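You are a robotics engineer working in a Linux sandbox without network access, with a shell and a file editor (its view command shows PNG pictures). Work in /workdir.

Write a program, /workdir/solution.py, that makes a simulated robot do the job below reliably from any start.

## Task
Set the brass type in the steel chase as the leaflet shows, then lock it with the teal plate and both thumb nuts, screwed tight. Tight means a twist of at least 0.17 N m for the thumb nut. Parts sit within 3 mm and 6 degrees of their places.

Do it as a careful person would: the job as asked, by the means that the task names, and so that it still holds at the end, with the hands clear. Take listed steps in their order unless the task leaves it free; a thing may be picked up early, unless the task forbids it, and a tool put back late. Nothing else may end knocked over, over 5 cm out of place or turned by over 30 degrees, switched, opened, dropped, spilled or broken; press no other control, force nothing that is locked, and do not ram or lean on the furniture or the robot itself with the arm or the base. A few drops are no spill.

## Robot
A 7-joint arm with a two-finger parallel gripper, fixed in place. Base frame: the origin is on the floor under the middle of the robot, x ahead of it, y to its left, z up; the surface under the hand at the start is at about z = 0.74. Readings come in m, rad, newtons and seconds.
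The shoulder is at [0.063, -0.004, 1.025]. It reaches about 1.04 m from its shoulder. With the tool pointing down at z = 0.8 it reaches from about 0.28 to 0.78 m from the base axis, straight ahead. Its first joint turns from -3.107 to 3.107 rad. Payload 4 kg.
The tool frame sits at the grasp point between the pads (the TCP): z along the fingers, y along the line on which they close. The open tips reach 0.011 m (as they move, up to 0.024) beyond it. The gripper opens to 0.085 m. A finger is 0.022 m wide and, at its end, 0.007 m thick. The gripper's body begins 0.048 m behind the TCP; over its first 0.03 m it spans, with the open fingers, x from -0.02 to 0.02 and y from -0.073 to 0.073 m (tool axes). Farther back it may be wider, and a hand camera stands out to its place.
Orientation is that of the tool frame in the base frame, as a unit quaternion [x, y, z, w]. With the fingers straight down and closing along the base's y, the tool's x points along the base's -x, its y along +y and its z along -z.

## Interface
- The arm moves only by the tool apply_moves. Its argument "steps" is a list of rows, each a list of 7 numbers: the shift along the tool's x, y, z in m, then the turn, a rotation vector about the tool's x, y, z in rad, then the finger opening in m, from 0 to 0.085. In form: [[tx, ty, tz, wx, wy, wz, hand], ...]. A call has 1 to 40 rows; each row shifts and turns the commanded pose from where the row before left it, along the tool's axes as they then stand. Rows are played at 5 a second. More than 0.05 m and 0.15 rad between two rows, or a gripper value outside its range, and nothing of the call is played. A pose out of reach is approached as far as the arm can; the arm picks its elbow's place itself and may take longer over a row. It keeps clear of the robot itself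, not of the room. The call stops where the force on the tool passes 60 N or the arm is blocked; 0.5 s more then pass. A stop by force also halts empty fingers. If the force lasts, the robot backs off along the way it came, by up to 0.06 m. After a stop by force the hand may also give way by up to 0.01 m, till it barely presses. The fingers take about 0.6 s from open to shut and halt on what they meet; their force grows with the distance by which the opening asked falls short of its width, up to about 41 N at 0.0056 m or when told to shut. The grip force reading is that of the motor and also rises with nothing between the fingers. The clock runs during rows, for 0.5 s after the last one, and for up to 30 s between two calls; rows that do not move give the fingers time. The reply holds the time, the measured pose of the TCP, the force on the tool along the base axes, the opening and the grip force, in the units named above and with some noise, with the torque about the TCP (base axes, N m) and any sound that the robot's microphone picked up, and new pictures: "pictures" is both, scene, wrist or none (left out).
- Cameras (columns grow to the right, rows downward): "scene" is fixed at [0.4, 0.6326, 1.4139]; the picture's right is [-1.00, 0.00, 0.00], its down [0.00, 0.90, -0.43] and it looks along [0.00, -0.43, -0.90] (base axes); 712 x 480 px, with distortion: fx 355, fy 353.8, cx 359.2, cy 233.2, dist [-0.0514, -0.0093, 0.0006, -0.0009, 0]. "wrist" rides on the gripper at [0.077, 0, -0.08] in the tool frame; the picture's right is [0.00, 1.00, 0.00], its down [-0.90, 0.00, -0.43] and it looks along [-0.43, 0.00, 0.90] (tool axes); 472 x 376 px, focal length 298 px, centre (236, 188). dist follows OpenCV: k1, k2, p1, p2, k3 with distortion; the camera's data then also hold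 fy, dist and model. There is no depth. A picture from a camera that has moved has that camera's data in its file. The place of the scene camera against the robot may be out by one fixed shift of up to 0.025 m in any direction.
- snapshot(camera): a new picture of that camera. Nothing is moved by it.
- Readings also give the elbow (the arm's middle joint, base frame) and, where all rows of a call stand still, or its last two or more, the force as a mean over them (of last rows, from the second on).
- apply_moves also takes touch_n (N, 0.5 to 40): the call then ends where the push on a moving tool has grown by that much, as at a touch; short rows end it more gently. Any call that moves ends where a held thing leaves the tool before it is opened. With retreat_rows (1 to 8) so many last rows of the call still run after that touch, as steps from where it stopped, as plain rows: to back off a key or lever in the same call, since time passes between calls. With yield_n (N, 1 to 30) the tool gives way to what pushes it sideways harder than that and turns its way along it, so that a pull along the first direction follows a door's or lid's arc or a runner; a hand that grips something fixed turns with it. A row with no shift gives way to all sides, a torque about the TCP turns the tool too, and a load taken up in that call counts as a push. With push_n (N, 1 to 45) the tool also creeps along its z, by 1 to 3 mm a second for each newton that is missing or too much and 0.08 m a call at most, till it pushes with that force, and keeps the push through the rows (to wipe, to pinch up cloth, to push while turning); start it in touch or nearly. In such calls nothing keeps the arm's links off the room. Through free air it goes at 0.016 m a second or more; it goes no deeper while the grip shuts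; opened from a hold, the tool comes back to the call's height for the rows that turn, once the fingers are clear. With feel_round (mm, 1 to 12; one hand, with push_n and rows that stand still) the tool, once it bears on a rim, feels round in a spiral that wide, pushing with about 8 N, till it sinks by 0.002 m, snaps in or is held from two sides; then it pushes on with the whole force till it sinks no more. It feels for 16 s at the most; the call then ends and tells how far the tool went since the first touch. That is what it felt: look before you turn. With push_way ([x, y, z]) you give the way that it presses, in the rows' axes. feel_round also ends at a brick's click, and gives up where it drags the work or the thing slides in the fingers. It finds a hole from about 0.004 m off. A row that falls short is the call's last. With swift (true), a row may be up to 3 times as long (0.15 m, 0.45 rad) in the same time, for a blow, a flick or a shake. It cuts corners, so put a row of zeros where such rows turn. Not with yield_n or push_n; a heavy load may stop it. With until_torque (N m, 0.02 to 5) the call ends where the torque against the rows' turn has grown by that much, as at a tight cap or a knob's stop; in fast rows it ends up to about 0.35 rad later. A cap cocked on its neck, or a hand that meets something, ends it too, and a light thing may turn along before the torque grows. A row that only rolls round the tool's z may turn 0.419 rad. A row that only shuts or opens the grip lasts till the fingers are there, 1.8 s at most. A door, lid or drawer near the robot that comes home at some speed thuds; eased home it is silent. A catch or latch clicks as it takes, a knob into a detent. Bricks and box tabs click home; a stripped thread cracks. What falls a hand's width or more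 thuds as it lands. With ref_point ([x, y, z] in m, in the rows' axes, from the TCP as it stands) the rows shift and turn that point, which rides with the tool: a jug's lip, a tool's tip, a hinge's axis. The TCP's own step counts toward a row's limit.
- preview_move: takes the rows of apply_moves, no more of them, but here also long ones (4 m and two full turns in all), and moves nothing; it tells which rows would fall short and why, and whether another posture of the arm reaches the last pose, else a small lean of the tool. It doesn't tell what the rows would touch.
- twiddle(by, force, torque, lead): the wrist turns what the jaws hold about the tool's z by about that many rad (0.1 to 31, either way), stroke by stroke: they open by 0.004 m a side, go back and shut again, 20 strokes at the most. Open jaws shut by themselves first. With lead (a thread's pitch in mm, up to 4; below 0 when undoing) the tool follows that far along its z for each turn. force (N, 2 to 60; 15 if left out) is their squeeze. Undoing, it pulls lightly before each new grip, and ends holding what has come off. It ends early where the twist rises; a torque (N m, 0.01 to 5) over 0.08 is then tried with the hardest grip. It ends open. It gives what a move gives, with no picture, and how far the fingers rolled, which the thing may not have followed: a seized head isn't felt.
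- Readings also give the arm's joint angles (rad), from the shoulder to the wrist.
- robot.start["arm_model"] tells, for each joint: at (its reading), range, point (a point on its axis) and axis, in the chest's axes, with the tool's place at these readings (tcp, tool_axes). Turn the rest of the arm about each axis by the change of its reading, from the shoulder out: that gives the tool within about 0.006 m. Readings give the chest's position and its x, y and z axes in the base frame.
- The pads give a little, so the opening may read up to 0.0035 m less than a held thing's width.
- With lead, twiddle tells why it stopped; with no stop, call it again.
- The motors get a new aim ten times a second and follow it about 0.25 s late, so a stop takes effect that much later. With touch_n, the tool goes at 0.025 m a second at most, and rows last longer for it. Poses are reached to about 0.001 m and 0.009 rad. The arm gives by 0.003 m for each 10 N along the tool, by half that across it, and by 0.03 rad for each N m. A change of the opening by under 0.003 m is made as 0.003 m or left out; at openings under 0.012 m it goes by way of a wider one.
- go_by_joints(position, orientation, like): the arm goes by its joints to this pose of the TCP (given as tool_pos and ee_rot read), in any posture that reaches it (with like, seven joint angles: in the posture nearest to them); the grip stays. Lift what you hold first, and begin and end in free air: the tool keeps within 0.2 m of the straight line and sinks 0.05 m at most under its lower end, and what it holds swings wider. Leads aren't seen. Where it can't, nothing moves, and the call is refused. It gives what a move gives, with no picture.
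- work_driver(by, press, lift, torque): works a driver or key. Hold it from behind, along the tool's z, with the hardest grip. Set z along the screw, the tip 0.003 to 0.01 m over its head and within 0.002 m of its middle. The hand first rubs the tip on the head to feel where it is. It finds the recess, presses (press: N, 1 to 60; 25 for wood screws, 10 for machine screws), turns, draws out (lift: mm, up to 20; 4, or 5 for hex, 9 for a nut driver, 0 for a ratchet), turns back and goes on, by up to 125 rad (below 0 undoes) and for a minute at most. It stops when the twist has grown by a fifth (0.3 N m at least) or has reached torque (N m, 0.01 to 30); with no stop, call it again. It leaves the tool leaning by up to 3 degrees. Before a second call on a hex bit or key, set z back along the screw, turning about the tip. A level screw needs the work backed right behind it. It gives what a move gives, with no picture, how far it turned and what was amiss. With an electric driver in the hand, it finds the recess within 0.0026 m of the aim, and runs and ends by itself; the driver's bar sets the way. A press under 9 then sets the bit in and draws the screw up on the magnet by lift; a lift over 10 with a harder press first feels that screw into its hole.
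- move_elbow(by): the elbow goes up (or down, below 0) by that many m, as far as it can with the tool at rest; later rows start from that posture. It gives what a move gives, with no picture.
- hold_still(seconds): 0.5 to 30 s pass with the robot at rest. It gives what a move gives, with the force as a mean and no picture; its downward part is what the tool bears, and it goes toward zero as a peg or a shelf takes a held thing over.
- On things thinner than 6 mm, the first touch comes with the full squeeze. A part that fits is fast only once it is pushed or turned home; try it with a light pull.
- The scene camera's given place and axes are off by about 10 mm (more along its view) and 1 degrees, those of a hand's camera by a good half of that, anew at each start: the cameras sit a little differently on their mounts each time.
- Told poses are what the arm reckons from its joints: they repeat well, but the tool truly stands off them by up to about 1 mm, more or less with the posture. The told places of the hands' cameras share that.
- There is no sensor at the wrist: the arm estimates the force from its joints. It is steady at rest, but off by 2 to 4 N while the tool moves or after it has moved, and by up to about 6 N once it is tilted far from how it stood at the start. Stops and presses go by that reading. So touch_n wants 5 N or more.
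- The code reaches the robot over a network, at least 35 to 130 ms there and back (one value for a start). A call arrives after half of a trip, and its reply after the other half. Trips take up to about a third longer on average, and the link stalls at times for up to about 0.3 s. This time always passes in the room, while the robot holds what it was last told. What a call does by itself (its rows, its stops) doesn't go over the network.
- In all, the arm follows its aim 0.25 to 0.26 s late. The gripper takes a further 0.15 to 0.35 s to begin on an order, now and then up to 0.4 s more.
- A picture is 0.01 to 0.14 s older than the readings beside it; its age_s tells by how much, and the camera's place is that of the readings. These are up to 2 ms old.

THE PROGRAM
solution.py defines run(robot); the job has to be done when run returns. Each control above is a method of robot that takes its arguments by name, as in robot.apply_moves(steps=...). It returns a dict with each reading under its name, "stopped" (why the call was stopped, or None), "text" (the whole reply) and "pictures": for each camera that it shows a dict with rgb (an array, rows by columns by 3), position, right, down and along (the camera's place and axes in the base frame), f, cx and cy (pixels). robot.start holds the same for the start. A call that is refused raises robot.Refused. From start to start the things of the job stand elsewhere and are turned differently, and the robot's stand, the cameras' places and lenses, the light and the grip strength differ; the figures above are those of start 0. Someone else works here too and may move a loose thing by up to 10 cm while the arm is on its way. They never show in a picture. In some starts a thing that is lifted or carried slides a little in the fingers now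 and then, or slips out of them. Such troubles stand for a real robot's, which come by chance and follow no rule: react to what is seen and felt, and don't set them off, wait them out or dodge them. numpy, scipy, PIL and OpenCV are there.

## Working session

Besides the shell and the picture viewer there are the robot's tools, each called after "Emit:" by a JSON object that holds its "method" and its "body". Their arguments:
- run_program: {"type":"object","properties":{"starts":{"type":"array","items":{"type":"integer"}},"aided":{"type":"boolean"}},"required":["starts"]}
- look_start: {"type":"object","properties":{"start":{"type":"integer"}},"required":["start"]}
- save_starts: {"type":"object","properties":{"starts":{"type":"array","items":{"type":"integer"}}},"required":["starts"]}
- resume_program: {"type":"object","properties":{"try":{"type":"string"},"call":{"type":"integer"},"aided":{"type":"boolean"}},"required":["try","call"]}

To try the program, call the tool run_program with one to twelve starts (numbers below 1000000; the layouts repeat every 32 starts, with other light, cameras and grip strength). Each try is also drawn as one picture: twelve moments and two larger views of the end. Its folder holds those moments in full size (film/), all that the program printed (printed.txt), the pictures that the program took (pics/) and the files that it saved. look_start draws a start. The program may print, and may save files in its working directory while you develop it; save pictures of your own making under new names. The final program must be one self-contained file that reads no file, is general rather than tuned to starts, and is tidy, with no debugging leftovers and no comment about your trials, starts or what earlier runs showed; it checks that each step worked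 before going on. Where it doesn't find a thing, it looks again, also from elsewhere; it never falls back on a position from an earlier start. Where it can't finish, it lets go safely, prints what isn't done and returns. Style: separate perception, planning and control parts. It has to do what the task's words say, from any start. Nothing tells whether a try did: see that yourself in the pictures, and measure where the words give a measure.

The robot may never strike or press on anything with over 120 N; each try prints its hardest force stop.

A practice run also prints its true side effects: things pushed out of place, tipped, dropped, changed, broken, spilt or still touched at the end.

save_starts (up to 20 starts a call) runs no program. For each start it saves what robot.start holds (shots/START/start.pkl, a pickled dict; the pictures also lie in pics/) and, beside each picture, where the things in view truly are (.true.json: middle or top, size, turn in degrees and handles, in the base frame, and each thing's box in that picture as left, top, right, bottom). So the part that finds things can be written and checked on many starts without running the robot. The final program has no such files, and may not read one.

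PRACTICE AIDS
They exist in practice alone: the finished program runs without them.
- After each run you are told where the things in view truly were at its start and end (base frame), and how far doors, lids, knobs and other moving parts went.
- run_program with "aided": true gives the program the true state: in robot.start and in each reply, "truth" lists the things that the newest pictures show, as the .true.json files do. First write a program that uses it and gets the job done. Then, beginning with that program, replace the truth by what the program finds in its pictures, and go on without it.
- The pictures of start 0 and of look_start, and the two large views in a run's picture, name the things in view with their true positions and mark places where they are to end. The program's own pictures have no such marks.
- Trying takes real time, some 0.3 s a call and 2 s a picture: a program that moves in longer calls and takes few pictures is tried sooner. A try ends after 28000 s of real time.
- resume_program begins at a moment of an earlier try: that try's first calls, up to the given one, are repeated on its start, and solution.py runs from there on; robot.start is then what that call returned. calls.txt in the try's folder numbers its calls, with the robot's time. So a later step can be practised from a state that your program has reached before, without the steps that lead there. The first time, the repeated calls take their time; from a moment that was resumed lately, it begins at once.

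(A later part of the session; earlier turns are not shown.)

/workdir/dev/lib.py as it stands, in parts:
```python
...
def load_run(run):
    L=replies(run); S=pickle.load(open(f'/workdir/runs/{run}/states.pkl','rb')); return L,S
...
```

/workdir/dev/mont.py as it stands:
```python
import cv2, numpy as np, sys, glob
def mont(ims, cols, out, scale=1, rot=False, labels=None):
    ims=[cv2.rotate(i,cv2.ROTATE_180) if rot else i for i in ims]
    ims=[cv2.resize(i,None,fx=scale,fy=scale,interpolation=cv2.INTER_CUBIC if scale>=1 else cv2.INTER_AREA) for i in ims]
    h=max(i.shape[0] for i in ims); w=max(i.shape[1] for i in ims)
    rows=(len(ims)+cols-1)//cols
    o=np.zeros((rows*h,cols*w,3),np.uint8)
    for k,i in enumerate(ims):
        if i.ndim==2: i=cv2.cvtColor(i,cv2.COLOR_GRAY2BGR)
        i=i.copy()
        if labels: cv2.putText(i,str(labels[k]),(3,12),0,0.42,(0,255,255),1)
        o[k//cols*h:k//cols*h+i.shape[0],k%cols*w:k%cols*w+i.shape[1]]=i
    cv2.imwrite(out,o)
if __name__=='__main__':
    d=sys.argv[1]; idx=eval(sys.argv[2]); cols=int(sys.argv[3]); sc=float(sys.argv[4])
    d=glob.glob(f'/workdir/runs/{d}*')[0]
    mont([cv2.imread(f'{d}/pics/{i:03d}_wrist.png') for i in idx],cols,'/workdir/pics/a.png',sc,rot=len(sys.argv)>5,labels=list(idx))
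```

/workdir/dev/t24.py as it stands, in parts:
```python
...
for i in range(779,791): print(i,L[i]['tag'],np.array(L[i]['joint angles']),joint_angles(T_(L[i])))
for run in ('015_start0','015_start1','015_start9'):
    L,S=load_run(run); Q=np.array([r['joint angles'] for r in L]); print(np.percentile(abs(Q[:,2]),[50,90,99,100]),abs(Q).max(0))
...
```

```bash
cd /workdir; cat src/h_arm.py; cat dev/hook.py dev/x_job.py dev/build.py dev/ed.py dev/lib.py dev/mock3.py
```

```text
# =============================================================================
# Control: the arm
# =============================================================================

class Arm:
    """Straight moves, guarded pushes, the grip and the wrist camera."""

    def __init__(self, robot):
        self.robot = robot
        self.camera = Camera(robot.start["pictures"]["wrist"])
        self.aim = WIDE_OPEN
        self.note(robot.start)

    def note(self, reply):
        self.reply = reply
        self.T = pose(Rotation.from_quat(reply["ee_rot"]).as_matrix(), reply["tool_pos"])
        self.opening = reply["opening"]
        self.force = np.array(reply["contact_force"])
        self.joints = np.array(reply["joint angles"])

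    def play(self, steps, rest=0, **options):
        """Play steps in the tool's frame. Returns whether all of them ran."""
        rows = [[*map(float, step), self.aim] for step in steps] + [[0.0] * 6 + [self.aim]] * rest
        for k in range(0, len(rows), 40):
            self.note(self.robot.apply_moves(steps=rows[k:k + 40], **options))
            if self.reply["stopped"] or any("out of reach" in key for key in self.reply):
                return False
        return True

    def follow(self, poses, **options):
        links = [inverse(a) @ b for a, b in zip([self.T] + poses, poses)]
        return self.play([(*T[:3, 3], *turn_vector(T[:3, :3])) for T in links], **options)

    def move(self, *goals, step=0.045, **options):
        """Go through the goals on straight lines."""
        poses = [self.T]
        for goal in goals:
            poses += straight_path(poses[-1], goal, step)
        return self.follow(poses[1:], **options)

    def push(self, vector, step=MM, **options):
        """Shift the commanded pose by a vector in base axes, slowly."""
        n = max(1, int(np.ceil(np.linalg.norm(vector) / step)))
        return self.play([(*(self.T[:3, :3].T @ vector / n), 0, 0, 0)] * n, **options)

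    def grip(self, opening, rest=3):
        self.aim = float(np.clip(opening, 0, WIDE_OPEN))
        self.play([], rest=rest)

    def twiddle(self, angle, pitch, torque):
        """Screw on what is between the fingers. Returns whether the torque was reached."""
        self.note(self.robot.twiddle(by=angle, lead=pitch, torque=torque))
        self.aim = self.opening
        return bool(self.reply["stopped"])

    def square_elbow(self):
        """Bring the elbow back over the arm's plane if it has wandered; only in free air."""
        if abs(self.joints[2]) > 0.25:
            self.note(self.robot.move_elbow(by=0.1))

    def go_by_joints(self, T):
        try:
            self.note(self.robot.go_by_joints(position=T[:3, 3].tolist(), like=joint_angles(T).tolist(),
                                              orientation=Rotation.from_matrix(T[:3, :3]).as_quat().tolist()))
        except self.robot.Refused:
            return False
        return True

    def look(self):
        self.play([], rest=1, pictures="wrist")
        return View(self.reply, self.camera)
import pickle, time, traceback, sys, os
np.set_printoptions(precision=1,suppress=True,linewidth=200)
LOG=[]; TAG=[None]; DEV=open('dev.txt','w',buffering=1); T0=time.process_time(); BASE=[0]; STATES={}
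def dv(*a): print('#%d'%(len(LOG)-1+BASE[0]),*a,file=DEV)
_note=Arm.note
def _n(self,reply):
    reply['tag']=TAG[0]; LOG.append(reply); _note(self,reply)
    if reply.get('stopped'): dv('   STOP',TAG[0],reply['stopped'][:150],'F',reply['contact_force'],'p',self.T[:3,3]*1000)
    for k in reply:
        if 'out of reach' in k or 'short' in k: dv('   SHORT',k,reply[k])
Arm.note=_n
def save_log(): pickle.dump(LOG,open('log.pkl','wb')); pickle.dump(STATES,open('states.pkl','wb'))
def pd(p):
    if p is None: return 'None'
    t=np.degrees(min(np.arccos(np.clip(T[2,2],-1,1)) for T in p.poses()))
    return '%s%s@%s t%.0f%s'%(p.kind.name,'' if p.known else '?',(p.p*1000).round().astype(int),t,'f' if p.flat else '')
def err(A,B): E=inverse(A)@B; return '%s %s'%(E[:3,3]*1000,np.degrees(turn_vector(E[:3,:3])))
def lean(T): return int(np.degrees(np.arccos(min(1,-T[2,2]))))
def spy(cls,name,before=None,after=None):
    f=getattr(cls,name)
    def g(self,*a,**k):
        old=TAG[0]; TAG[0]=name; m=before(self,*a) if before else None
        try: r=f(self,*a,**k)
        finally: TAG[0]=old
        if after: after(self,r,m,*a)
        return r
    setattr(cls,name,g)
def _st(job,n):
    STATES[len(LOG)-1+BASE[0]]=pickle.dumps(dict(bench=job.world.bench.__dict__,cam=job.arm.camera.__dict__,filled=job.world.filled,setbacks=job.world.setbacks,
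        loose=[(p.kind.name,p.T,p.known,p.flat,p.handled) for p in job.world.loose],aim=job.arm.aim))
    dv('== place',n,PLACES[n][0].name,'cpu %.0f'%(time.process_time()-T0))
def restore(robot,path,call):
    s=pickle.loads(pickle.load(open(path+'/states.pkl','rb'))[call]); BASE[0]=call
    cam=Camera.__new__(Camera); cam.__dict__.update(s['cam']); arm=Arm.__new__(Arm); arm.robot,arm.camera,arm.aim=robot,cam,s['aim']; arm.note(robot.start)
    b=Bench.__new__(Bench); b.__dict__.update(s['bench']); w=World(b); w.filled=s['filled']; w.setbacks=s['setbacks']
    for n,T,k,f,h in s['loose']: p=Part(KINDS[n],T,0,k); p.flat,p.handled=f,h; w.loose.append(p)
    return Job(arm,w)
spy(Job,'advance',_st)
spy(Job,'examine',None,lambda s,r,m,p:dv(' examine',pd(p),'->',pd(r),'d',(r.p-p.p)*1000))
spy(Job,'search',lambda s,p:dv(' search',p*1000),lambda s,r,m,p:dv('  found',[pd(q) for q in s.world.loose if distance_across(q.p,p)<.14]))
spy(Job,'first_survey',None,lambda s,r,m,v:dv('survey',len(s.world.loose),[pd(q) for q in s.world.loose]))
spy(Job,'sweep',lambda s:dv('sweep'))
spy(Job,'recover',lambda s,m:dv(' MISHAP',m))
spy(Hand,'hover_over',None,lambda s,r,m,p,g:dv(' hover',err(g.part.T,r.part.T),'lean',lean(g.goal),'spare',round(g.spare*1000)))
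spy(Hand,'take',None,lambda s,r,m,p,g:dv(' took w%.1f'%(s.width*1000),err(inverse(g.tool),s.held.T),'F',s.arm.force))
spy(Hand,'put_down',None,lambda s,r,m,e:dv(' put',pd(e),'lean',lean(s.arm.T)))
spy(Hand,'bring',lambda s,p:(s.held.T,s.world.chase),lambda s,r,m,p:dv(' bring hold',err(pose(p=m[0][:3,3]),pose(s.held.T[:3,:3]@m[0][:3,:3].T,s.held.p)),'chase',err(m[1]@p,s.world.chase@p)))
for n in('set_type','lay_plate','screw_on','drag'): spy(Hand,n)
spy(Hand,'find_studs',None,lambda s,r,m,p,rim:dv(' studs h %.1f'%(1000*(s.height_over(p)-rim)),s.arm.reply.get('the tool went since the first touch'),s.arm.force))
spy(Hand,'let_go',lambda s,x:dv(' let go F',s.arm.force,'p',s.arm.T[:3,3]*1000))
spy(Arm,'twiddle',None,lambda s,r,m,*a:dv(' twiddle',r,s.T[:3,3]*1000,{k:v for k,v in s.reply.items() if k not in ('text','pictures','truth','tag','elbow','joint angles','chest position','chest axes','ee_rot','time_s','tool_pos','contact_force')}))
_sits=World.sits_in
def _s(w,p,n):
    r=_sits(w,p,n)
    if distance_across(p.p,w.in_place(n).p)<.02: dv(' check',n,r,err(w.in_place(n).T,max(p.poses(),key=lambda T:np.trace(T[:3,:3].T@w.in_place(n).T[:3,:3]))))
    return r
World.sits_in=_s
_run=run
def guarded(f):
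    def g(robot):
        try: f(robot)
        except Exception: traceback.print_exc(file=sys.stdout)
        save_log(); print('calls',len(LOG),'cpu %.0f'%(time.process_time()-T0))
    return g
run=guarded(_run)
import glob,sys
s=''.join(open(f).read() for f in sorted(glob.glob('/workdir/src/[a-z]_*.py')))
if len(sys.argv)>1: s+='\n\n'+open('/workdir/dev/hook.py').read()+'\n\n'+''.join(open(f'/workdir/dev/{a}.py').read() for a in sys.argv[1:])
open('/workdir/solution.py','w').write(s); compile(s,'solution.py','exec'); print(len(s.splitlines()),'lines')
def sub(f,a,b,n=1):
    f='/workdir/'+f; s=open(f).read(); assert s.count(a)>=1,(f,a); s=s.replace(a,b) if n==0 else s.replace(a,b,n); open(f,'w').write(s)
def between(f,a,b,new):
    f='/workdir/'+f; s=open(f).read(); i=s.index(a); j=s.index(b,i) if b else len(s); open(f,'w').write(s[:i]+new+s[j:])
def append(f,new):
    open('/workdir/'+f,'a').write(new)
"""Load the pieces of src/ into one namespace for offline work."""
import glob, pickle, sys, time, os
sys.path.insert(0,'/workdir/dev')
for _f in sorted(glob.glob('/workdir/src/[a-z]_*.py')): exec(compile(open(_f).read(),_f,'exec'),globals())
from mont import mont
np.set_printoptions(precision=3,suppress=True,linewidth=200)
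def replies(run): return pickle.load(open(f'/workdir/runs/{run}/log.pkl','rb'))
def views_of(run,cam=None):
    R=[r for r in replies(run) if r.get('pictures') and 'wrist' in r['pictures']]
    cam=cam or Camera(R[0]['pictures']['wrist']); V=[]
    for r in R:
        v=View(r,cam); v.tag=r.get('tag'); v.truth=r.get('truth'); V.append(v)
    return V,cam
def crop(v,p,half=0.03,size=200,gain=1):
    p=np.array(p); c=v.project(p); r=half*v.camera.focal/((p-v.eye)@v.T[:3,2]); k=2*r/size
    A=np.array([[k,0,c[0]-r+k/2],[0,k,c[1]-r+k/2]])
    im=cv2.warpAffine(np.clip(v.rgb[...,::-1]*gain,0,255).astype(np.uint8),A,(size,size),flags=cv2.INTER_CUBIC|cv2.WARP_INVERSE_MAP)
    def pen(P,col=(0,255,0)):
        for u in (v.project(P)-A[:,2])/k:
            if abs(u).max()<5000: cv2.circle(im,(int(u[0]*16),int(u[1]*16)),5,col,-1,cv2.LINE_AA,4)
    return im,pen
def mosaic(V,xs,ys,z):
    X,Y=np.meshgrid(xs,ys); P=np.stack([X,Y,0*X+z],-1); best=np.full(X.shape,-1e9); out=np.zeros(X.shape+(3,),np.float32)
    for v in V:
        uv=v.project(P); ok=v.inside(uv)&~hidden(P.reshape(-1,3),v.eye,v.fingers(.004)).reshape(X.shape)
        sc=np.where(ok,-np.hypot(X-v.eye[0],Y-v.eye[1]),-1e10); m=sc>best; best[m]=sc[m]; out[m]=sample(v.rgb,uv)[m]
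    return out[...,::-1].clip(0,255).astype(np.uint8).copy()
def data009(s):
    M,f,C,tr=pickle.load(open('/workdir/dev/cal009.pkl','rb'))[s]; V,cam=views_of(f'009_start{s}'); cam.mount,cam.focal=M,f
    for v in V: v.mount_at(M)
    return V,cam,C,tr
S009=(0,1,9,11,15,17,18,27,45,62)
def short(n): return n.split()[1].upper() if n.startswith('letter') else {'locking plate':'plate','thumb nut':'nut'}.get(n,n.split()[0])
def bench009(s):
    V,cam,C,tr=data009(s); O=[v for v in V if v.tag in('over','tall')]; Sv=[v for v in V if v.tag=='survey']
    cam.table_colour=table_colour(Sv); B=Bench(C,find_leaflet(O,C[2,3]-CHASE_BASE)); B.find_boards(Sv)
    return V,Sv,B,tr
def show_part(part,v,size=150,gain=1.3):
    im,pen=crop(v,part.p,max(.024,max(part.kind.size)*.65),size,gain); P=carry(part.T,part.kind.edges[0])
    pen(P[~hidden(P,v.eye,[box(a,b,part.T) for a,b in part.kind.blocks()])]); return im
def compare(parts,tr,verbose=True):
    left=list(parts); out=[]
    for t in tr:
        n=short(t['name']); c=np.array(t['centre']); p=min(parts,key=lambda p:np.linalg.norm(p.p-c)); d=(p.p-c)*1000
        if np.linalg.norm(d)>10: out.append(f'MISSING {n} {c}'); continue
        if p in left: left.remove(p)
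        yaw=min(abs(np.degrees(wrap(heading(T)-np.radians(t['yaw'])))) for T in p.poses() ); tl=np.degrees(p.tilt)
        bad=(p.known and p.kind.name!=n) or (not p.known and t['tilt']<45) or np.abs(d).max()>1.7 or (t['tilt']<45 and yaw>4) or abs(tl-t['tilt'])>5
        if bad or verbose>1: out.append(f"{n}->{p.kind.name}{'' if p.known else '?'} d{d.round(1)} yaw {yaw:.0f} tilt {tl:.0f}/{t['tilt']}")
    return out,left
Part.tilt=property(lambda s:min(np.arccos(np.clip(T[2,2],-1,1)) for T in s.poses()))
def world009(s):
    B,P=pickle.load(open(f'/workdir/dev/world{s}.pkl','rb')); W=World(B)
    for n,T,k,f in P: p=Part(KINDS[n],T,0,k); p.flat=f; W.loose.append(p)
    return W
def load_run(run):
    L=replies(run); S=pickle.load(open(f'/workdir/runs/{run}/states.pkl','rb')); return L,S
def state_at(S,call):
    k=max(c for c in S if c<=call); s=pickle.loads(S[k]); cam=Camera.__new__(Camera); cam.__dict__.update(s['cam'])
    b=Bench.__new__(Bench); b.__dict__.update(s['bench']); w=World(b); w.filled=s['filled']; w.setbacks=s['setbacks']
    for n,T,kn,f,h in s['loose']: p=Part(KINDS[n],T,0,kn); p.flat,p.handled=f,h; w.loose.append(p)
    return w,cam
def views_in(L,cam,a,b,base=0): return [View(r,cam) for r in L[a-base:b+1-base] if r.get('pictures') and 'wrist' in r['pictures']]
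def bgr(v,g=1): return np.clip(v.rgb[...,::-1]*g,0,255).astype(np.uint8).copy()
def rows(L,a,b):
    for i in range(a,b+1):
        r=L[i]; print(i,r['tag'],'t%.0f'%r['time_s'],np.round(np.array(r['tool_pos'])*1000,1),r['contact_force'],'o%.1f'%(r['opening']*1000),'q3 %.2f'%r['joint angles'][2],(r['stopped'] or '')[:60],{k:r[k] for k in('fingers rolled','strokes','the tool went since the first touch') if k in r} or '')
"""Dry run: real survey pictures, then stubs for what cannot be mocked."""
from mock2 import *
os.chdir('/tmp'); G=runpy.run_path('/workdir/solution.py'); g=G['run'].__globals__
m=Mock(sys.argv[1]); arm=g['Arm'](m); W,V=g['get_bearings'](arm); J=g['Job'](arm,W); J.first_survey(V)
print(len(W.loose),len(g['LOG']))
held=[None]
def rep(pic=False,_r=m.rep):
    d=_r(pic); d['opening']=max(arm.aim,J.hand.grasp.width if J.hand.held else 0) if not held[0] else held[0]; return d
m.rep=rep
_g=g['Arm'].grip
def grip(s,o,rest=3):
    held[0]=o+.008 if o<s.aim else None; _g(s,o,rest)
g['Arm'].grip=grip
g['Arm'].twiddle=lambda s,*a:(held.__setitem__(0,None),True)[1]
g['confirm']=lambda p,*a:p; g['World'].update=lambda *a:None; g['World'].refit_chase=lambda *a:True
def fs(s,place,rim): s.bring(place); s.lower(s.over_place(place,rim-.003))
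g['Hand'].find_studs=fs
names=[k.name for k,_ in PLACES]
for p in W.loose:
    if p.known: names.remove(p.kind.name)
for p in W.loose:
    if not p.known and names: p.kind=g['KINDS'][names.pop()]; p.known=True
J.work(); print('done',len(g['LOG']))
```

```bash
cd /workdir; sed -n 1,75p src/d_bench.py; grep -n "^def \|^class \|    def " src/c_camera.py src/d_bench.py; cat dev/t25.py
```

```text
# =============================================================================
# Perception: materials, the boards and the leaflet
# =============================================================================

# Material, weight, mean and spread of log(red / green), log(green / blue) and log(green),
# all taken relative to the table's colour.
COLOURS = (
    (TABLE, 3.0, (0.0, 0.01, -0.05), (0.025, 0.03, 0.25)), (TABLE, 1.0, (0.02, 0.03, -0.6), (0.035, 0.04, 0.22)),
    (TABLE, 1.0, (-0.03, -0.085, -0.3), (0.025, 0.03, 0.4)), (TABLE, 0.1, (-0.02, -0.04, 0.45), (0.04, 0.04, 0.1)),
    (MAT, 3.0, (-0.18, 0.045, -0.82), (0.045, 0.04, 0.27)),
    (RIM, 3.0, (0.13, 0.23, -0.1), (0.04, 0.05, 0.22)), (RIM, 1.0, (-0.02, 0.15, -0.5), (0.07, 0.06, 0.2)),
    (RIM, 1.0, (0.17, 0.25, -0.7), (0.06, 0.07, 0.25)),
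    (BRASS, 1.0, (0.1, 0.66, -1.1), (0.06, 0.16, 0.28)), (BRASS, 1.0, (0.2, 0.6, -0.3), (0.04, 0.08, 0.25)),
    (BRASS, 0.5, (0.12, 0.52, 0.25), (0.05, 0.08, 0.13)),
    (GLYPH, 0.7, (0.06, 0.27, 0.3), (0.035, 0.06, 0.13)), (GLYPH, 0.4, (0.09, 0.28, -0.4), (0.04, 0.08, 0.4)),
    (GLYPH, 0.1, (-0.03, 0.15, 0.47), (0.04, 0.07, 0.07)),
    (BLACK, 1.0, (0.07, 0.08, -1.38), (0.045, 0.1, 0.24)),
    (WOOD, 1.0, (0.31, 0.21, -0.62), (0.045, 0.055, 0.2)), (WOOD, 1.0, (0.34, 0.3, -1.4), (0.055, 0.09, 0.28)),
    (TEAL, 2.0, (-0.7, -0.07, -0.35), (0.12, 0.04, 0.27)), (TEAL, 1.0, (-0.6, 0.0, -1.2), (0.13, 0.1, 0.35)),
)

# How well a pixel of each material (rows) speaks for brass, wood, teal and a die's face (columns).
AGREEMENT = np.array([(1, -0.3, -0.5, 0.4), (-0.3, 1, -0.5, -0.3), (-1, -1, 1, -1), (0, 0, 0, 0),
                      (0.6, -0.3, -0.5, 1), (0, -0.1, -0.1, 1), (-1, -1, -1, -1), (-1, -1, -1, -1),
                      (-1, -1, -1, -1)], np.float32)


def table_colour(views):
    pixels = np.vstack([v.rgb[::6, ::6].reshape(-1, 3) for v in views])
    return np.median(pixels[pixels[:, 1] > np.percentile(pixels[:, 1], 45)], axis=0)


def materials(view, near_rim):
    """For each pixel, how likely each material is."""
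    logs = np.log((cv2.GaussianBlur(view.rgb, (0, 0), 0.5) + 4) / (view.camera.table_colour + 4))
    features = (logs[..., 0] - logs[..., 1], logs[..., 1] - logs[..., 2], logs[..., 1])
    odds = np.zeros((len(AGREEMENT),) + logs.shape[:2], np.float32)
    for material, weight, means, spreads in COLOURS:
        closeness = 1 / (1 + sum(((f - m) / s) ** 2 for f, m, s in zip(features, means, spreads)) / 8)
        odds[material] += np.square(closeness * closeness * closeness) * float(weight / np.prod(spreads))
    odds[RIM] *= near_rim
    return odds / (odds.sum(0) + 0.02)


def paint(view, image, points, value, grow=0):
    """Fill the outline of these points."""
    ahead = (points - view.eye) @ view.T[:3, 2] > 0.005
    if ahead.sum() > 2:
        hull = cv2.convexHull((np.clip(view.project(points[ahead]), -2000, 2000) * 16).astype(np.int32))
        cv2.fillConvexPoly(image, hull, value, shift=4)
        if grow:
            cv2.polylines(image, [hull], True, value, 2 * grow, shift=4)


def box_points(shape):
    T, half = shape
    steps = np.array(list(itertools.product(np.linspace(-1, 1, 5), repeat=3)))
    return carry(T, steps * half)


class Bench:
    """The table round the chase, with the two boards and the leaflet on it."""

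    FRONT, BACK, SIDE = 0.222, 0.32, 0.59

    def __init__(self, chase, leaflet):
        self.chase, self.leaflet = chase, leaflet
        self.middle = carry(chase, CHASE_MIDDLE)
        self.table = chase[2, 3] - CHASE_BASE
        self.low = self.middle[:2] - (self.FRONT, self.SIDE)
        self.high = self.middle[:2] + (self.BACK, self.SIDE)
        self.boards = []

src/c_camera.py:7:class Camera:
src/c_camera.py:10:    def __init__(self, picture):
src/c_camera.py:17:class View:
src/c_camera.py:20:    def __init__(self, reply, camera):
src/c_camera.py:30:    def mount_at(self, mount):
src/c_camera.py:34:    def project(self, points):
src/c_camera.py:38:    def rays(self, pixels):
src/c_camera.py:42:    def on_level(self, pixels, z):
src/c_camera.py:46:    def inside(self, pixels, margin=3):
src/c_camera.py:51:    def fingers(self, margin=1.5 * MM):
src/c_camera.py:54:    def sees(self, point, margin=15):
src/c_camera.py:59:def sample(image, pixels, smooth=cv2.INTER_LINEAR, border=cv2.BORDER_REPLICATE):
src/c_camera.py:64:def find_edges(view, points, ways, numbers, covers, reach):
src/c_camera.py:99:def edge_misses(view, points, found):
src/c_camera.py:104:def robust_step(misses, x, weights, stiffness, reach):
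src/c_camera.py:115:def freely(length, angle):
src/c_camera.py:119:def levelly(length, angle):
src/c_camera.py:123:def fit_edges(views, T, edges, blocks, slack, covers=(), reaches=(4, 3, 2, 2), axes=np.eye(3)):
src/c_camera.py:131:    def moved(step):
src/c_camera.py:134:    def misses(step):
src/c_camera.py:155:def finger_view(views):
src/c_camera.py:164:def rough_mount(views):
src/c_camera.py:183:def rough_chase(view):
src/c_camera.py:191:    def slopes(T):
src/c_camera.py:224:def calibrate(views, more_views, chase):
src/c_camera.py:236:    def adopt(x):
src/c_camera.py:243:    def misses(x):
src/d_bench.py:30:def table_colour(views):
src/d_bench.py:35:def materials(view, near_rim):
src/d_bench.py:47:def paint(view, image, points, value, grow=0):
src/d_bench.py:57:def box_points(shape):
src/d_bench.py:63:class Bench:
src/d_bench.py:68:    def __init__(self, chase, leaflet):
src/d_bench.py:76:    def grid(self, cell, z, around=None, radius=0.0):
src/d_bench.py:83:    def ground(self, points):
src/d_bench.py:90:    def walls(self):
src/d_bench.py:96:    def top(self, height=0.0):
src/d_bench.py:100:    def open_pixels(self, view):
src/d_bench.py:110:    def rim_pixels(self, view):
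src/d_bench.py:119:    def find_boards(self, views):
src/d_bench.py:135:    def prepare(self, view):
src/d_bench.py:143:def raised_points(views):
src/d_bench.py:163:def find_leaflet(views, table):
from lib import *
np.set_printoptions(precision=1)
L,S=load_run('015_start1'); ims=[]
for a,b in ((743,751),(752,759),(765,775),(776,784)):
    W,cam=state_at(S,a); V=views_in(L,cam,a,b); t=time.time(); E=[Evidence(v,W.bench) for v in V]
    for e,p in itertools.product(E,W.fitted()): e.account_for(p)
    p=find_plate(E,W.bench,np.array([.661,-.03,.75]),.05); print(len(V),p.p*1000,np.degrees(p.tilt),p.fit(V,freely(.3*MM,.005),reaches=(2,))[1],time.time()-t)
    ims.append(show_part(p,V[1],300))
cv2.imwrite('/workdir/pics/a.png',np.hstack(ims))
for s in (0,11,45):
    V,Sv,B,tr=bench009(s); t=time.time(); p=find_plate([Evidence(v,B) for v in Sv],B); near=[v for v in Sv if v.sees(p.p,5)]; print(s,p.p*1000,np.degrees(p.tilt),p.fit(near,freely(.3*MM,.005),reaches=(2,))[1],time.time()-t)
```

```bash
cd /workdir; sed -n '/^#79[0-9]\|^#[89][0-9][0-9] \|^#1[0-9][0-9][0-9] /p' runs/015_start9/dev.txt | cut -c1-230 | head -90
```

```text
#794    SHORT out of reach, approached as far as the arm can row 1
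#796  examine plate@[611 -99 756] t0f -> plate@[611 -99 756] t0f d [0.1 0.3 0. ]
#796  check 17 True [ 0.5 -0.2  0. ] [ 0.  -0.   0.3]
#796 == place 18 nut cpu 46
#803  examine nut@[ 618 -342  751] t0f -> nut@[ 618 -342  751] t0f d [ 0.1 -0.   0. ]
#804    SHORT out of reach, approached as far as the arm can row 1
#806  hover [ 0.2 -0.2  0. ] [ 0. -0. -0.] lean 0 spare 12
#810    STOP take stopped in row 2: the held thing left the tool; the commanded pose is now the measured one F [-0.2, 1.4, -0.9] p [ 618.  -341.9  814.3]
#811  MISHAP the nut slipped out of the fingers
#811  search [ 618.  -341.8  814.1]
#812    SHORT out of reach, approached as far as the arm can row 1
#815    SHORT out of reach, approached as far as the arm can row 1
#818    SHORT out of reach, approached as far as the arm can row 1
#821    SHORT out of reach, approached as far as the arm can row 1
#823   found ['nut@[ 619 -432  745] t0f', 'nut@[ 617 -342  751] t0f']
#823 == place 18 nut cpu 49
#826    SHORT out of reach, approached as far as the arm can row 1
#830  examine nut@[ 619 -432  745] t0f -> nut@[ 619 -431  745] t0f d [0.2 0.2 0. ]
#832  hover [0.1 0.1 0. ] [ 0. -0. -0.] lean 0 spare 12
#836  took w24.8 [-0.5  0.   0.3] [ 0.  -0.2  0. ] F [ 0.   0.9 -2.3]
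#837    SHORT out of reach, approached as far as the arm can row 1
#839  bring hold [-0.2 -0.  -0.9] [-0.  -3.8 -0. ] chase [0.5 0.7 0. ] [-0.  -0.   0.2]
#842  studs h -2.1 [-0.0001, 0.0002, -0.0009] [-4.5 -0.7  7.3]
#843  twiddle False [ 649.2 -110.7  788.3] {'stopped': None, 'mean force': [-1.46, 0.26, -0.5], 'wrist_torque': [-0.12, 0.02, -0.01], 'opening': 0.037, 'finger_force': 0.1, 'fingers rolled': 12.566, 'strokes': 5}
#844  twiddle False [ 648.8 -110.3  786.7] {'stopped': None, 'mean force': [-0.81, 0.66, -0.93], 'wrist_torque': [-0.08, 0.12, -0.05], 'opening': 0.0363, 'finger_force': 0.0, 'fingers rolled': 10.943, 'strokes': 6}
#845  twiddle False [ 649.  -110.7  786.8] {'stopped': None, 'mean force': [-1.95, 0.81, -1.47], 'wrist_torque': [-0.16, -0.1, -0.1], 'opening': 0.0373, 'finger_force': 0.0, 'fingers rolled': 4.765, 'strokes': 7}
#846    STOP twiddle the twist at the wrist rose to the torque asked for F [-0.2, -0.2, -1.1] p [ 649.1 -110.6  787.2]
#846  twiddle True [ 649.1 -110.6  787.2] {'stopped': 'the twist at the wrist rose to the torque asked for', 'mean force': [-0.16, -0.13, -1.03], 'wrist_torque': [0.0, 0.14, 0.09], 'opening': 0.0373, 'finger_force': 0.0, 'fingers 
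#848 == place 18 nut cpu 50
#851    SHORT out of reach, approached as far as the arm can row 1
#855  MISHAP the nut is not where it was seen
#855  search [ 649.5 -109.8  767.1]
#858    SHORT out of reach, approached as far as the arm can row 1
#863    SHORT out of reach, approached as far as the arm can row 1
#865   found []
#865 == place 18 nut cpu 50
#866    SHORT out of reach, approached as far as the arm can row 1
#871    SHORT out of reach, approached as far as the arm can row 1
#873  examine nut@[ 617 -342  751] t0f -> nut@[ 617 -342  751] t0f d [0. 0. 0.]
#874    SHORT out of reach, approached as far as the arm can row 1
#876  hover [-0.  -0.2  0. ] [ 0. -0. -0.] lean 0 spare 12
#880  took w24.8 [-0.6  0.  -0.3] [-0.  -0.1 -0. ] F [-1.5  0.2 -3.2]
#881    SHORT out of reach, approached as far as the arm can row 1
#883  bring hold [ 0.3 -0.  -0.1] [-0.  -0.8 -0. ] chase [ 0.3 -0.   0. ] [-0.  0.  0.]
#886  MISHAP the nut did not go onto the thread
#888    SHORT out of reach, approached as far as the arm can row 1
#890  let go F [-3.2  0.2  4.6] p [ 545.  -212.7  772.8]
#892  put nut@[ 546 -213  751] t0f lean 0
#892 == place 18 nut cpu 51
#899  examine nut@[ 546 -213  751] t0f -> nut@[ 546 -213  751] t0f d [0.1 0.  0. ]
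#901  hover [ 0.2 -0.2  0. ] [ 0. -0. -0.] lean 0 spare 12
#905  took w24.8 [ 0.6  0.  -0.4] [ 0. -0. -0.] F [-2.7  0.9 -3.3]
#906    SHORT out of reach, approached as far as the arm can row 1
#908  bring hold [ 0.4  0.  -0.1] [ 0.  -0.9  0. ] chase [-0.4  0.  -0. ] [-0.  0. -0.]
#912  MISHAP the nut did not go onto the thread
#914    SHORT out of reach, approached as far as the arm can row 1
#915    STOP put_down stopped in row 15: the held thing left the tool; the commanded pose is now the measured one F [-0.5, 1.4, -0.9] p [ 545.6 -213.3  815.5]
#916 == place 18 nut cpu 52
#924  MISHAP the border is not where it was seen
#924  search [580.1  97.6 747.2]
#930    SHORT out of reach, approached as far as the arm can row 1
#934   found []
#934 == place 18 nut cpu 53
#934 sweep
#943    SHORT out of reach, approached as far as the arm can row 1
#946    SHORT out of reach, approached as far as the arm can row 1
#949    SHORT out of reach, approached as far as the arm can row 1
#952    SHORT out of reach, approached as far as the arm can row 1
#963    SHORT out of reach, approached as far as the arm can row 1
#972    SHORT out of reach, approached as far as the arm can row 1
#975    SHORT out of reach, approached as far as the arm can row 1
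#978    SHORT out of reach, approached as far as the arm can row 1
#980 == place 18 nut cpu 62
#981    SHORT out of reach, approached as far as the arm can row 1
#989  examine nut@[ 554 -204  751] t0f -> nut@[ 555 -204  751] t0f d [ 0.3 -0.2  0. ]
#991  hover [ 0.1 -0.1  0. ] [ 0. -0. -0.] lean 0 spare 12
#995  took w24.4 [-0.4  0.  -0. ] [-0. -0.  0.] F [-1.8  1.  -3. ]
#996    SHORT out of reach, approached as far as the arm can row 1
#998  bring hold [ 0.3 -0.  -0.2] [-0.  -1.2 -0. ] chase [0.2 0.  0. ] [ 0.   0.  -0.1]
#1002  MISHAP the nut did not go onto the thread
#1004    SHORT out of reach, approached as far as the arm can row 1
#1006  let go F [-3.2  1.5  6.4] p [ 533.4 -248.4  772.6]
#1008  put nut@[ 534 -249  751] t0f lean 1
#1008 == place 18 nut cpu 63
#1016  examine nut@[ 534 -249  751] t0f -> nut@[ 535 -248  751] t0f d [0.4 0.6 0. ]
#1018  hover [-0.1 -0.2  0. ] [ 0. -0. -0.] lean 0 spare 12
#1022  took w24.8 [-0.4  0.   0.6] [-0.  0.  0.] F [-1.7  0.4 -2.9]
#1023    SHORT out of reach, approached as far as the arm can row 1
#1025  MISHAP the nut has slid in the fingers
#1026    SHORT out of reach, approached as far as the arm can row 1
```

```bash
cd /workdir; sed -n 76,142p src/d_bench.py; sed -n 17,152p src/c_camera.py; cat dev/t19.py
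```

```text
    def grid(self, cell, z, around=None, radius=0.0):
        low, high = self.low, self.high
        if around is not None:
            low, high = np.maximum(low, around[:2] - radius), np.minimum(high, around[:2] + radius)
        x, y = np.meshgrid(*[np.arange(a, b, cell) for a, b in zip(low, high)])
        return np.stack([x, y, np.full(x.shape, z)], -1).astype(np.float32)

    def ground(self, points):
        """The height of the table, the board or the chase's floor under the points."""
        z = np.full(np.shape(points)[:-1], self.table)
        for T, half in self.boards + chase_boxes(self.chase)[:1]:
            z[(abs(carry(inverse(T), points)[..., :2]) < half[:2]).all(-1)] = T[2, 3] + half[2]
        return z

    def walls(self):
        """What may stand round the table, and the leaflet with some room to spare."""
        x, y = self.middle[:2]
        sides = [box((x - 1, y + s * (self.SIDE - 0.01), 0), (x + 1, y + s, 2)) for s in (-1, 1)]
        return sides + [(T, half + 8 * MM) for T, half in self.leaflet]

    def top(self, height=0.0):
        """The table as a box, raised by a height."""
        return box((*self.low - 0.02, 0.5), (*self.high + 0.5, self.table + height))

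    def open_pixels(self, view):
        """Where the picture shows the table and what lies on it."""
        rows, columns = view.rgb.shape[:2]
        pixels = np.indices((columns, rows), np.float32).T
        spots = view.on_level(pixels, self.table + 0.01)[..., :2]
        mask = ((spots > self.low) & (spots < self.high)).all(-1).astype(np.uint8)
        for shape in view.fingers() + self.leaflet:
            paint(view, mask, box_points(shape), 0)
        return mask.astype(np.float32)

    def rim_pixels(self, view):
        near = np.full(view.rgb.shape[:2], 0.0 if self.boards else 1.0, np.float32)
        for T, half in self.boards:
            for axis, side in itertools.product((0, 1), (-1, 1)):
                low, high = -half - 1.5 * MM, half + 1.5 * MM
                low[axis], high[axis] = side * (half[axis] - 5.5 * MM), side * (half[axis] + 1.5 * MM)
                paint(view, near, box_points(box(low, high, T)), 1.0)
        return near

    def find_boards(self, views):
        self.boards = []
        grid = self.grid(MM, self.table + MAT_HEIGHT)
        total, count = np.zeros((2,) + grid.shape[:2], np.float32)
        for view in views:
            pixels, seen = view.project(grid), self.open_pixels(view)
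            total += sample(materials(view, 1.0)[MAT] * seen, pixels, border=cv2.BORDER_CONSTANT)
            count += sample(seen, pixels, border=cv2.BORDER_CONSTANT)
        green = cv2.morphologyEx((total > 0.5 * count + 0.01).astype(np.uint8), cv2.MORPH_OPEN, np.ones((7, 7)))
        _, labels, stats, _ = cv2.connectedComponentsWithStats(green)
        for label in 1 + np.nonzero(stats[1:, cv2.CC_STAT_AREA] > 8000)[0]:
            middle, size, degrees = cv2.minAreaRect(grid[labels == label][:, :2] / np.float32(MM))
            half = np.array(size) * MM / 2 + 4 * MM
            T = pose(rot_z(np.radians(degrees)), (middle[0] * MM, middle[1] * MM, self.table))
            self.boards.append(box((*-half, 0), (*half, MAT_HEIGHT), T))

    def prepare(self, view):
        """Give the view its maps of agreement with the parts' materials."""
        if not hasattr(view, "agreement"):
            view.seen = self.open_pixels(view)
            view.agreement = np.tensordot(AGREEMENT.T, materials(view, self.rim_pixels(view)), 1)
        return view


class View:
    """One wrist picture and the tool pose that it was taken from."""

    def __init__(self, reply, camera):
        picture = reply["pictures"]["wrist"]
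        u, _, v = np.linalg.svd(np.array([picture["right"], picture["down"], picture["along"]]).T)
        self.tool = pose(u @ v, picture["position"]) @ inverse(CAMERA_MOUNT)
        self.opening = reply["opening"]
        self.rgb = picture["rgb"].astype(np.float32)
        self.light = np.minimum(self.rgb[..., 0], self.rgb[..., 1]) ** np.float32(1.5)
        self.camera = camera
        self.mount_at(camera.mount)

    def mount_at(self, mount):
        self.T = self.tool @ mount
        self.eye = self.T[:3, 3]

    def project(self, points):
        c = (points - self.eye) @ self.T[:3, :3]
        return c[..., :2] / np.maximum(c[..., 2:], 1e-3) * self.camera.focal + self.camera.centre

    def rays(self, pixels):
        xy = (np.asarray(pixels, float) - self.camera.centre) / self.camera.focal
        return np.concatenate([xy, np.ones(xy.shape[:-1] + (1,))], -1) @ self.T[:3, :3].T

    def on_level(self, pixels, z):
        rays = self.rays(pixels)
        return self.eye + rays * ((z - self.eye[2]) / rays[..., 2:])

    def inside(self, pixels, margin=3):
        rows, columns = self.rgb.shape[:2]
        u, v = pixels[..., 0], pixels[..., 1]
        return (u > margin) & (u < columns - 1 - margin) & (v > margin) & (v < rows - 1 - margin)

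    def fingers(self, margin=1.5 * MM):
        return finger_boxes(self.opening, self.tool, margin)

    def sees(self, point, margin=15):
        point = np.asarray(point)
        return bool(self.inside(self.project(point), margin)) and not hidden(point[None], self.eye, self.fingers())[0]


def sample(image, pixels, smooth=cv2.INTER_LINEAR, border=cv2.BORDER_REPLICATE):
    """The image at a two-dimensional array of pixel places."""
    return cv2.remap(image, pixels.astype(np.float32, copy=False), None, smooth, borderMode=border)


def find_edges(view, points, ways, numbers, covers, reach):
    """Search the picture across model edges, up to reach pixels to each side.

    Returns the points used, where the edges were found, their normals and their weights.
    """
    pixels = view.project(points)
    used = np.nonzero(view.inside(pixels) & ~hidden(points, view.eye, covers))[0]
    if len(used) < 3:
        return used[:0], np.zeros((0, 2)), np.zeros((0, 2)), np.zeros(0)
    pixels, numbers = pixels[used], numbers[used]
    along = view.project(points[used] + 1e-4 * ways[used]) - pixels
    along /= np.linalg.norm(along, axis=1, keepdims=True) + 1e-12
    across = np.c_[-along[:, 1], along[:, 0]]

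    a, b = cKDTree(pixels).query_pairs(5, output_type="ndarray").T
    gap = abs(((pixels[a] - pixels[b]) * across[a]).sum(1))
    beside = gap > 0.3 + 0.35 * abs(((pixels[a] - pixels[b]) * along[a]).sum(1))
    close = (numbers[a] != numbers[b]) & (abs((along[a] * along[b]).sum(1)) > 0.9) & beside & (gap < 3)
    alone = np.ones(len(used))
    alone[a[close]] = alone[b[close]] = 0.05

    steps = np.arange(-reach - 1.5, reach + 1.51, 0.5)
    line = pixels[:, None] + steps[None, :, None] * across[:, None]
    profile = sum(sample(view.rgb, line + j * along[:, None], cv2.INTER_CUBIC) for j in (-1.2, 0, 1.2)) / 3
    slope = np.linalg.norm(profile[:, 3:] - profile[:, :-3], axis=2) / 1.5
    places = (steps[3:] + steps[:-3]) / 2
    peaks = (slope[:, 1:-1] >= slope[:, :-2]) & (slope[:, 1:-1] > slope[:, 2:])
    best = (np.sqrt(slope[:, 1:-1]) * peaks * np.exp(-(places[1:-1] / reach) ** 2)).argmax(1) + 1
    row = np.arange(len(best))
    before, peak, after = slope[row, best - 1], slope[row, best], slope[row, best + 1]
    offset = places[best] + 0.25 * (before - after) / np.minimum(before - 2 * peak + after, -1e-6)
    weight = peaks[row, best - 1] * peak ** 2 / (peak ** 2 + 25) * alone
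    return used, pixels + np.clip(offset, -reach, reach)[:, None] * across, across, weight


def edge_misses(view, points, found):
    used, pixels, across, _ = found
    return ((view.project(points[used]) - pixels) * across).sum(1)


def robust_step(misses, x, weights, stiffness, reach):
    """One Gauss-Newton step on misses(x) that discounts outliers; stiffness draws x to zero."""
    r = misses(x)
    J = np.array([(misses(x + d) - r) / 1e-5 for d in np.eye(len(x)) * 1e-5]).T
    step = np.zeros(len(x))
    for _ in range(6):
        w = weights / (1 + ((r + J @ step) / (reach / 5)) ** 2)
        step = -np.linalg.solve(J.T @ (J * w[:, None]) + np.diag(stiffness), J.T @ (w * r) + stiffness * x)
    return x + step


def freely(length, angle):
    return np.array([length] * 3 + [angle] * 3)


def levelly(length, angle):
    return np.array([length, length, 1e-7, 1e-7, 1e-7, angle])


def fit_edges(views, T, edges, blocks, slack, covers=(), reaches=(4, 3, 2, 2), axes=np.eye(3)):
    """Move a shape until its edges lie on those in the pictures.

    Returns its pose and the share of its edges that were found. slack is the expected size of
    the correction along and about each of the axes.
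    """
    points, ways, numbers = edges

    def moved(step):
        return pose(turn(axes @ step[3:]) @ T[:3, :3], T[:3, 3] + axes @ step[:3])

    def misses(step):
        placed = carry(moved(step), points)
        return np.concatenate([edge_misses(v, placed, f) for v, f in zip(views, found)])

    x = np.zeros(6)
    for reach in reaches:
        now = moved(x)
        boxes = [box(low, high, now) for low, high in blocks] + list(covers)
        found = [find_edges(v, carry(now, points), ways @ now[:3, :3].T, numbers, boxes + v.fingers(), reach)
                 for v in views]
        weights = np.concatenate([f[3] for f in found])
        if weights.sum() < 8:
            return T, 0.0
        x = robust_step(misses, x, weights, 1 / np.square(slack), reach)
    return moved(x), float(np.mean((abs(misses(x)) < 0.7) & (weights > 0.02)))


# =============================================================================
# Perception: the chase, and the camera's own place
from lib import *
for s in eval(sys.argv[1]):
    W0=world009(s); out=[]
    for p in W0.loose:
        W=copy.copy(W0)
        if p.kind.name in('plate','nut'): W.loose=[q for q in W0.loose if q.kind.name in('nut',p.kind.name)]; W.filled=set(range(17))
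        place=next(T for k,T in PLACES if k is p.kind); t=time.time()
        g=plan_fitting(p,place,W,surroundings(W,p))
        if g: continue
        if not p.known and p.uprightness==0: p.known=True
        d=''; q=p
        for it in range(4):
            m=plan_rearranging(q,place,W)
            if m is None and p.kind.name=='plate':
                m=plan_dragging(q,W); d+='DRAG '
                if m: d+='%.0fmm %.0fdeg '%(1000*distance_across(q.p,m[1].p),np.degrees(wrap(heading(m[1].T)-heading(q.T))))
            d+='NONE' if m is None else '[%d>%d lean %d>%d ax%d sp%d] '%(q.uprightness,m[1].uprightness,np.degrees(np.arccos(min(1,-m[0].goal[2,2]))),np.degrees(np.arccos(min(1,-(m[1].T@m[0].tool)[2,2]))),abs(m[0].tool[:3,1]).argmax(),m[0].spare*1000)
            if m is None: break
            W=copy.copy(W); W.loose=[o for o in W.loose if o is not q]+[m[1]]; q=m[1]
            if q.uprightness==1 and (not q.known or plan_fitting(q,place,W,surroundings(W,q))): break
        if 'NONE' in d or len(d)>32 or time.time()-t>1.5 or p.kind.name in('plate','nut'): out.append(f"{p.kind.name} r{np.hypot(p.p[0]-.06,p.p[1]):.2f} t{np.degrees(p.tilt):.0f}: {d} {time.time()-t:.1f}s")
    print(s,*out,sep='\n    ',flush=True)
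```

```bash
cd /workdir/dev; cat > t26.py <<'E'
from lib import *
L,S=load_run('015_start9')
for i in (842,843,844,845,846): print(i,L[i]['time_s'],L[i]['text'][:700].replace('\n',' | '),'\n')
for run in ('015_start0','015_start1','015_start9'):
    L,S=load_run(run)
    for i,r in enumerate(L):
        if r.get('stopped') and 'left the tool' in r['stopped']: print(run,i,r['tag'],'t%.0f'%r['time_s'],np.round(np.array(r['tool_pos'])*1000),'o%.1f'%(r['opening']*1000),'prev o%.1f'%(L[i-1]['opening']*1000),L[i-1]['finger_force'],r['stopped'][:40])
E
python3 t26.py
```

```text
842 1639.4 time_s: 1639.4 | tool_pos: [0.6492, -0.1113, 0.7933] | ee_rot: [0.729, 0.684, 0.022, -0.019] | contact_force: [-4.5, -0.7, 7.3] | mean force: [-1.41, -0.15, 4.78] | wrist_torque: [-0.03, 0.03, 0.21] | opening: 0.0244 | finger_force: 38.0 | joint angles: [-0.421, 0.984, -0.431, 1.203, 0.349, 1.03, 1.492] | elbow: [0.3759, -0.1482, 1.26] | joints allow a turn about the tool's z of: [5.411, -1.92] | the tool went since the first touch: [-0.0001, 0.0002, -0.0009] | chest position: [-0.0001, -0.0, 1.0247] | chest axes: [[1.0, 0.0, 0.0002], [0.0, 1.0, 0.0], [-0.0002, 0.0, 1.0]] 

843 1690.0 time_s: 1690.0 | tool_pos: [0.6492, -0.1107, 0.7883] | ee_rot: [-0.687, 0.726, 0.022, 0.021] | contact_force: [-1.2, 0.3, -0.2] | mean force: [-1.46, 0.26, -0.5] | wrist_torque: [-0.12, 0.02, -0.01] | opening: 0.037 | finger_force: 0.1 | joint angles: [-0.061, 0.956, 0.323, 1.22, -0.377, 1.037, -1.173] | elbow: [0.404, -0.0269, 1.265] | chest position: [0.0001, -0.0, 1.0247] | chest axes: [[1.0, 0.0, 0.0], [0.0, 1.0, 0.0], [0.0, 0.0, 1.0]] | fingers rolled: 12.566 | strokes: 5 

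844 1750.5 time_s: 1750.5 | tool_pos: [0.6488, -0.1103, 0.7867] | ee_rot: [0.006, 0.999, 0.031, 0.003] | contact_force: [-1.2, 1.2, -1.1] | mean force: [-0.81, 0.66, -0.93] | wrist_torque: [-0.08, 0.12, -0.05] | opening: 0.0363 | finger_force: 0.0 | joint angles: [0.091, 1.011, 0.653, 1.241, -0.682, 1.119, -2.508] | elbow: [0.418, 0.0258, 1.245] | chest position: [0.0001, -0.0, 1.0247] | chest axes: [[1.0, 0.0, 0.0], [0.0, 1.0, 0.0], [0.0, 0.0, 1.0]] | fingers rolled: 10.943 | strokes: 6 

845 1811.0 time_s: 1811.0 | tool_pos: [0.649, -0.1107, 0.7868] | ee_rot: [-0.331, 0.943, 0.021, 0.014] | contact_force: [-1.6, 0.1, -1.5] | mean force: [-1.95, 0.81, -1.47] | wrist_torque: [-0.16, -0.1, -0.1] | opening: 0.0373 | finger_force: 0.0 | joint angles: [0.042, 0.977, 0.522, 1.25, -0.555, 1.056, -1.899] | elbow: [0.4111, 0.008, 1.2571] | chest position: [0.0001, -0.0, 1.0247] | chest axes: [[1.0, 0.0, 0.0], [0.0, 1.0, 0.0], [0.0, 0.0, 1.0]] | fingers rolled: 4.765 | strokes: 7 

846 1864.7 time_s: 1864.7 | tool_pos: [0.6491, -0.1106, 0.7872] | ee_rot: [0.889, -0.457, -0.008, -0.021] | contact_force: [-0.2, -0.2, -1.1] | mean force: [-0.16, -0.13, -1.03] | wrist_torque: [0.0, 0.14, 0.09] | opening: 0.0373 | finger_force: 0.0 | joint angles: [-0.127, 0.942, 0.168, 1.229, -0.215, 0.993, -0.606] | elbow: [0.3972, -0.049, 1.271] | chest position: [0.0001, -0.0, 1.0247] | chest axes: [[1.0, 0.0, 0.0], [0.0, 1.0, 0.0], [0.0, 0.0, 1.0]] | fingers rolled: 7.557 | strokes: 5 | stopped: the twist at the wrist rose to the torque asked for 

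015_start1 89 take t160 [677. -47. 823.] o8.0 prev o20.0 33.1 stopped in row 3: the held thing left th
015_start1 689 take t1312 [ 678. -114.  796.] o11.5 prev o20.0 25.3 stopped in row 3: the held thing left th
015_start1 741 bring t1410 [661.   1. 814.] o46.1 prev o54.1 32.9 stopped in row 8: the held thing left th
015_start1 763 take t1458 [660. -31. 771.] o46.4 prev o65.9 0.1 stopped in row 3: the held thing left th
015_start9 720 bring t1357 [600.  89. 813.] o43.6 prev o54.1 39.1 stopped in row 5: the held thing left th
015_start9 810 take t1561 [ 618. -342.  814.] o13.9 prev o24.8 38.9 stopped in row 2: the held thing left th
015_start9 915 put_down t2043 [ 546. -213.  816.] o13.9 prev o24.8 39.0 stopped in row 15: the held thing left t
015_start9 1046 bring t2315 [ 552. -227.  815.] o13.9 prev o24.8 39.4 stopped in row 6: the held thing left th
015_start9 1102 bring t2450 [ 614. -154.  814.] o14.5 prev o24.4 35.3 stopped in row 24: the held thing left t
015_start9 1153 bring t2579 [ 588. -186.  815.] o15.8 prev o24.8 39.6 stopped in row 16: the held thing left t
015_start9 1343 bring t3102 [ 586. -187.  816.] o15.5 prev o24.1 31.5 stopped in row 16: the held thing left t
015_start9 1407 put_down t3270 [ 533. -248.  782.] o16.5 prev o24.4 38.8 stopped in row 8: the held thing left th
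```

```bash
cd /workdir/dev; cat > t26.py <<'E'
from lib import *
for run in ('015_start0','015_start1','015_start9'):
    L,S=load_run(run); last={}
    for i,r in enumerate(L):
        for t in r.get('truth') or []:
            if 'chase' in t['name']:
                k=(tuple(t.get('centre',t.get('top',()))),t.get('yaw'))
                if last.get('c')!=k: print(run,i,t if not last else k)
                last['c']=k
print(set(t['name'] for r in L for t in r.get('truth') or []))
print([t for r in L[-40:] for t in r.get('truth') or [] if 'nut' in t['name']][-2:])
E
python3 t26.py | cut -c1-700 | head -30; ls ../runs/015_start9; grep -c . ../runs/015_start9/printed.txt; tail -5 ../runs/015_start9/printed.txt | cut -c1-600
```

```text
{'letter o die', 'border die', 'letter a die', 'letter n die', 'heart die', 'letter u die', 'letter k die', 'star die', 'letter y die', 'spacer block', 'leaf die', 'letter t die', 'letter h die'}
[]
calls.txt
dev.txt
film
film.png
log.pkl
pics
printed.txt
solution.py
states.pkl
47
    ~~~~~~~~~^^^^^^^^^^^^^^^^^^^^^^^^^^^^^^^^^^^^^^^^^^^^^^^^^^
  File "solution.py", line 2261, in fill
    raise GiveUp(f"the {PLACES[number][0].name} would not go into its place")
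<run_path>.GiveUp: the nut would not go into its place
calls 1472 cpu 112
```

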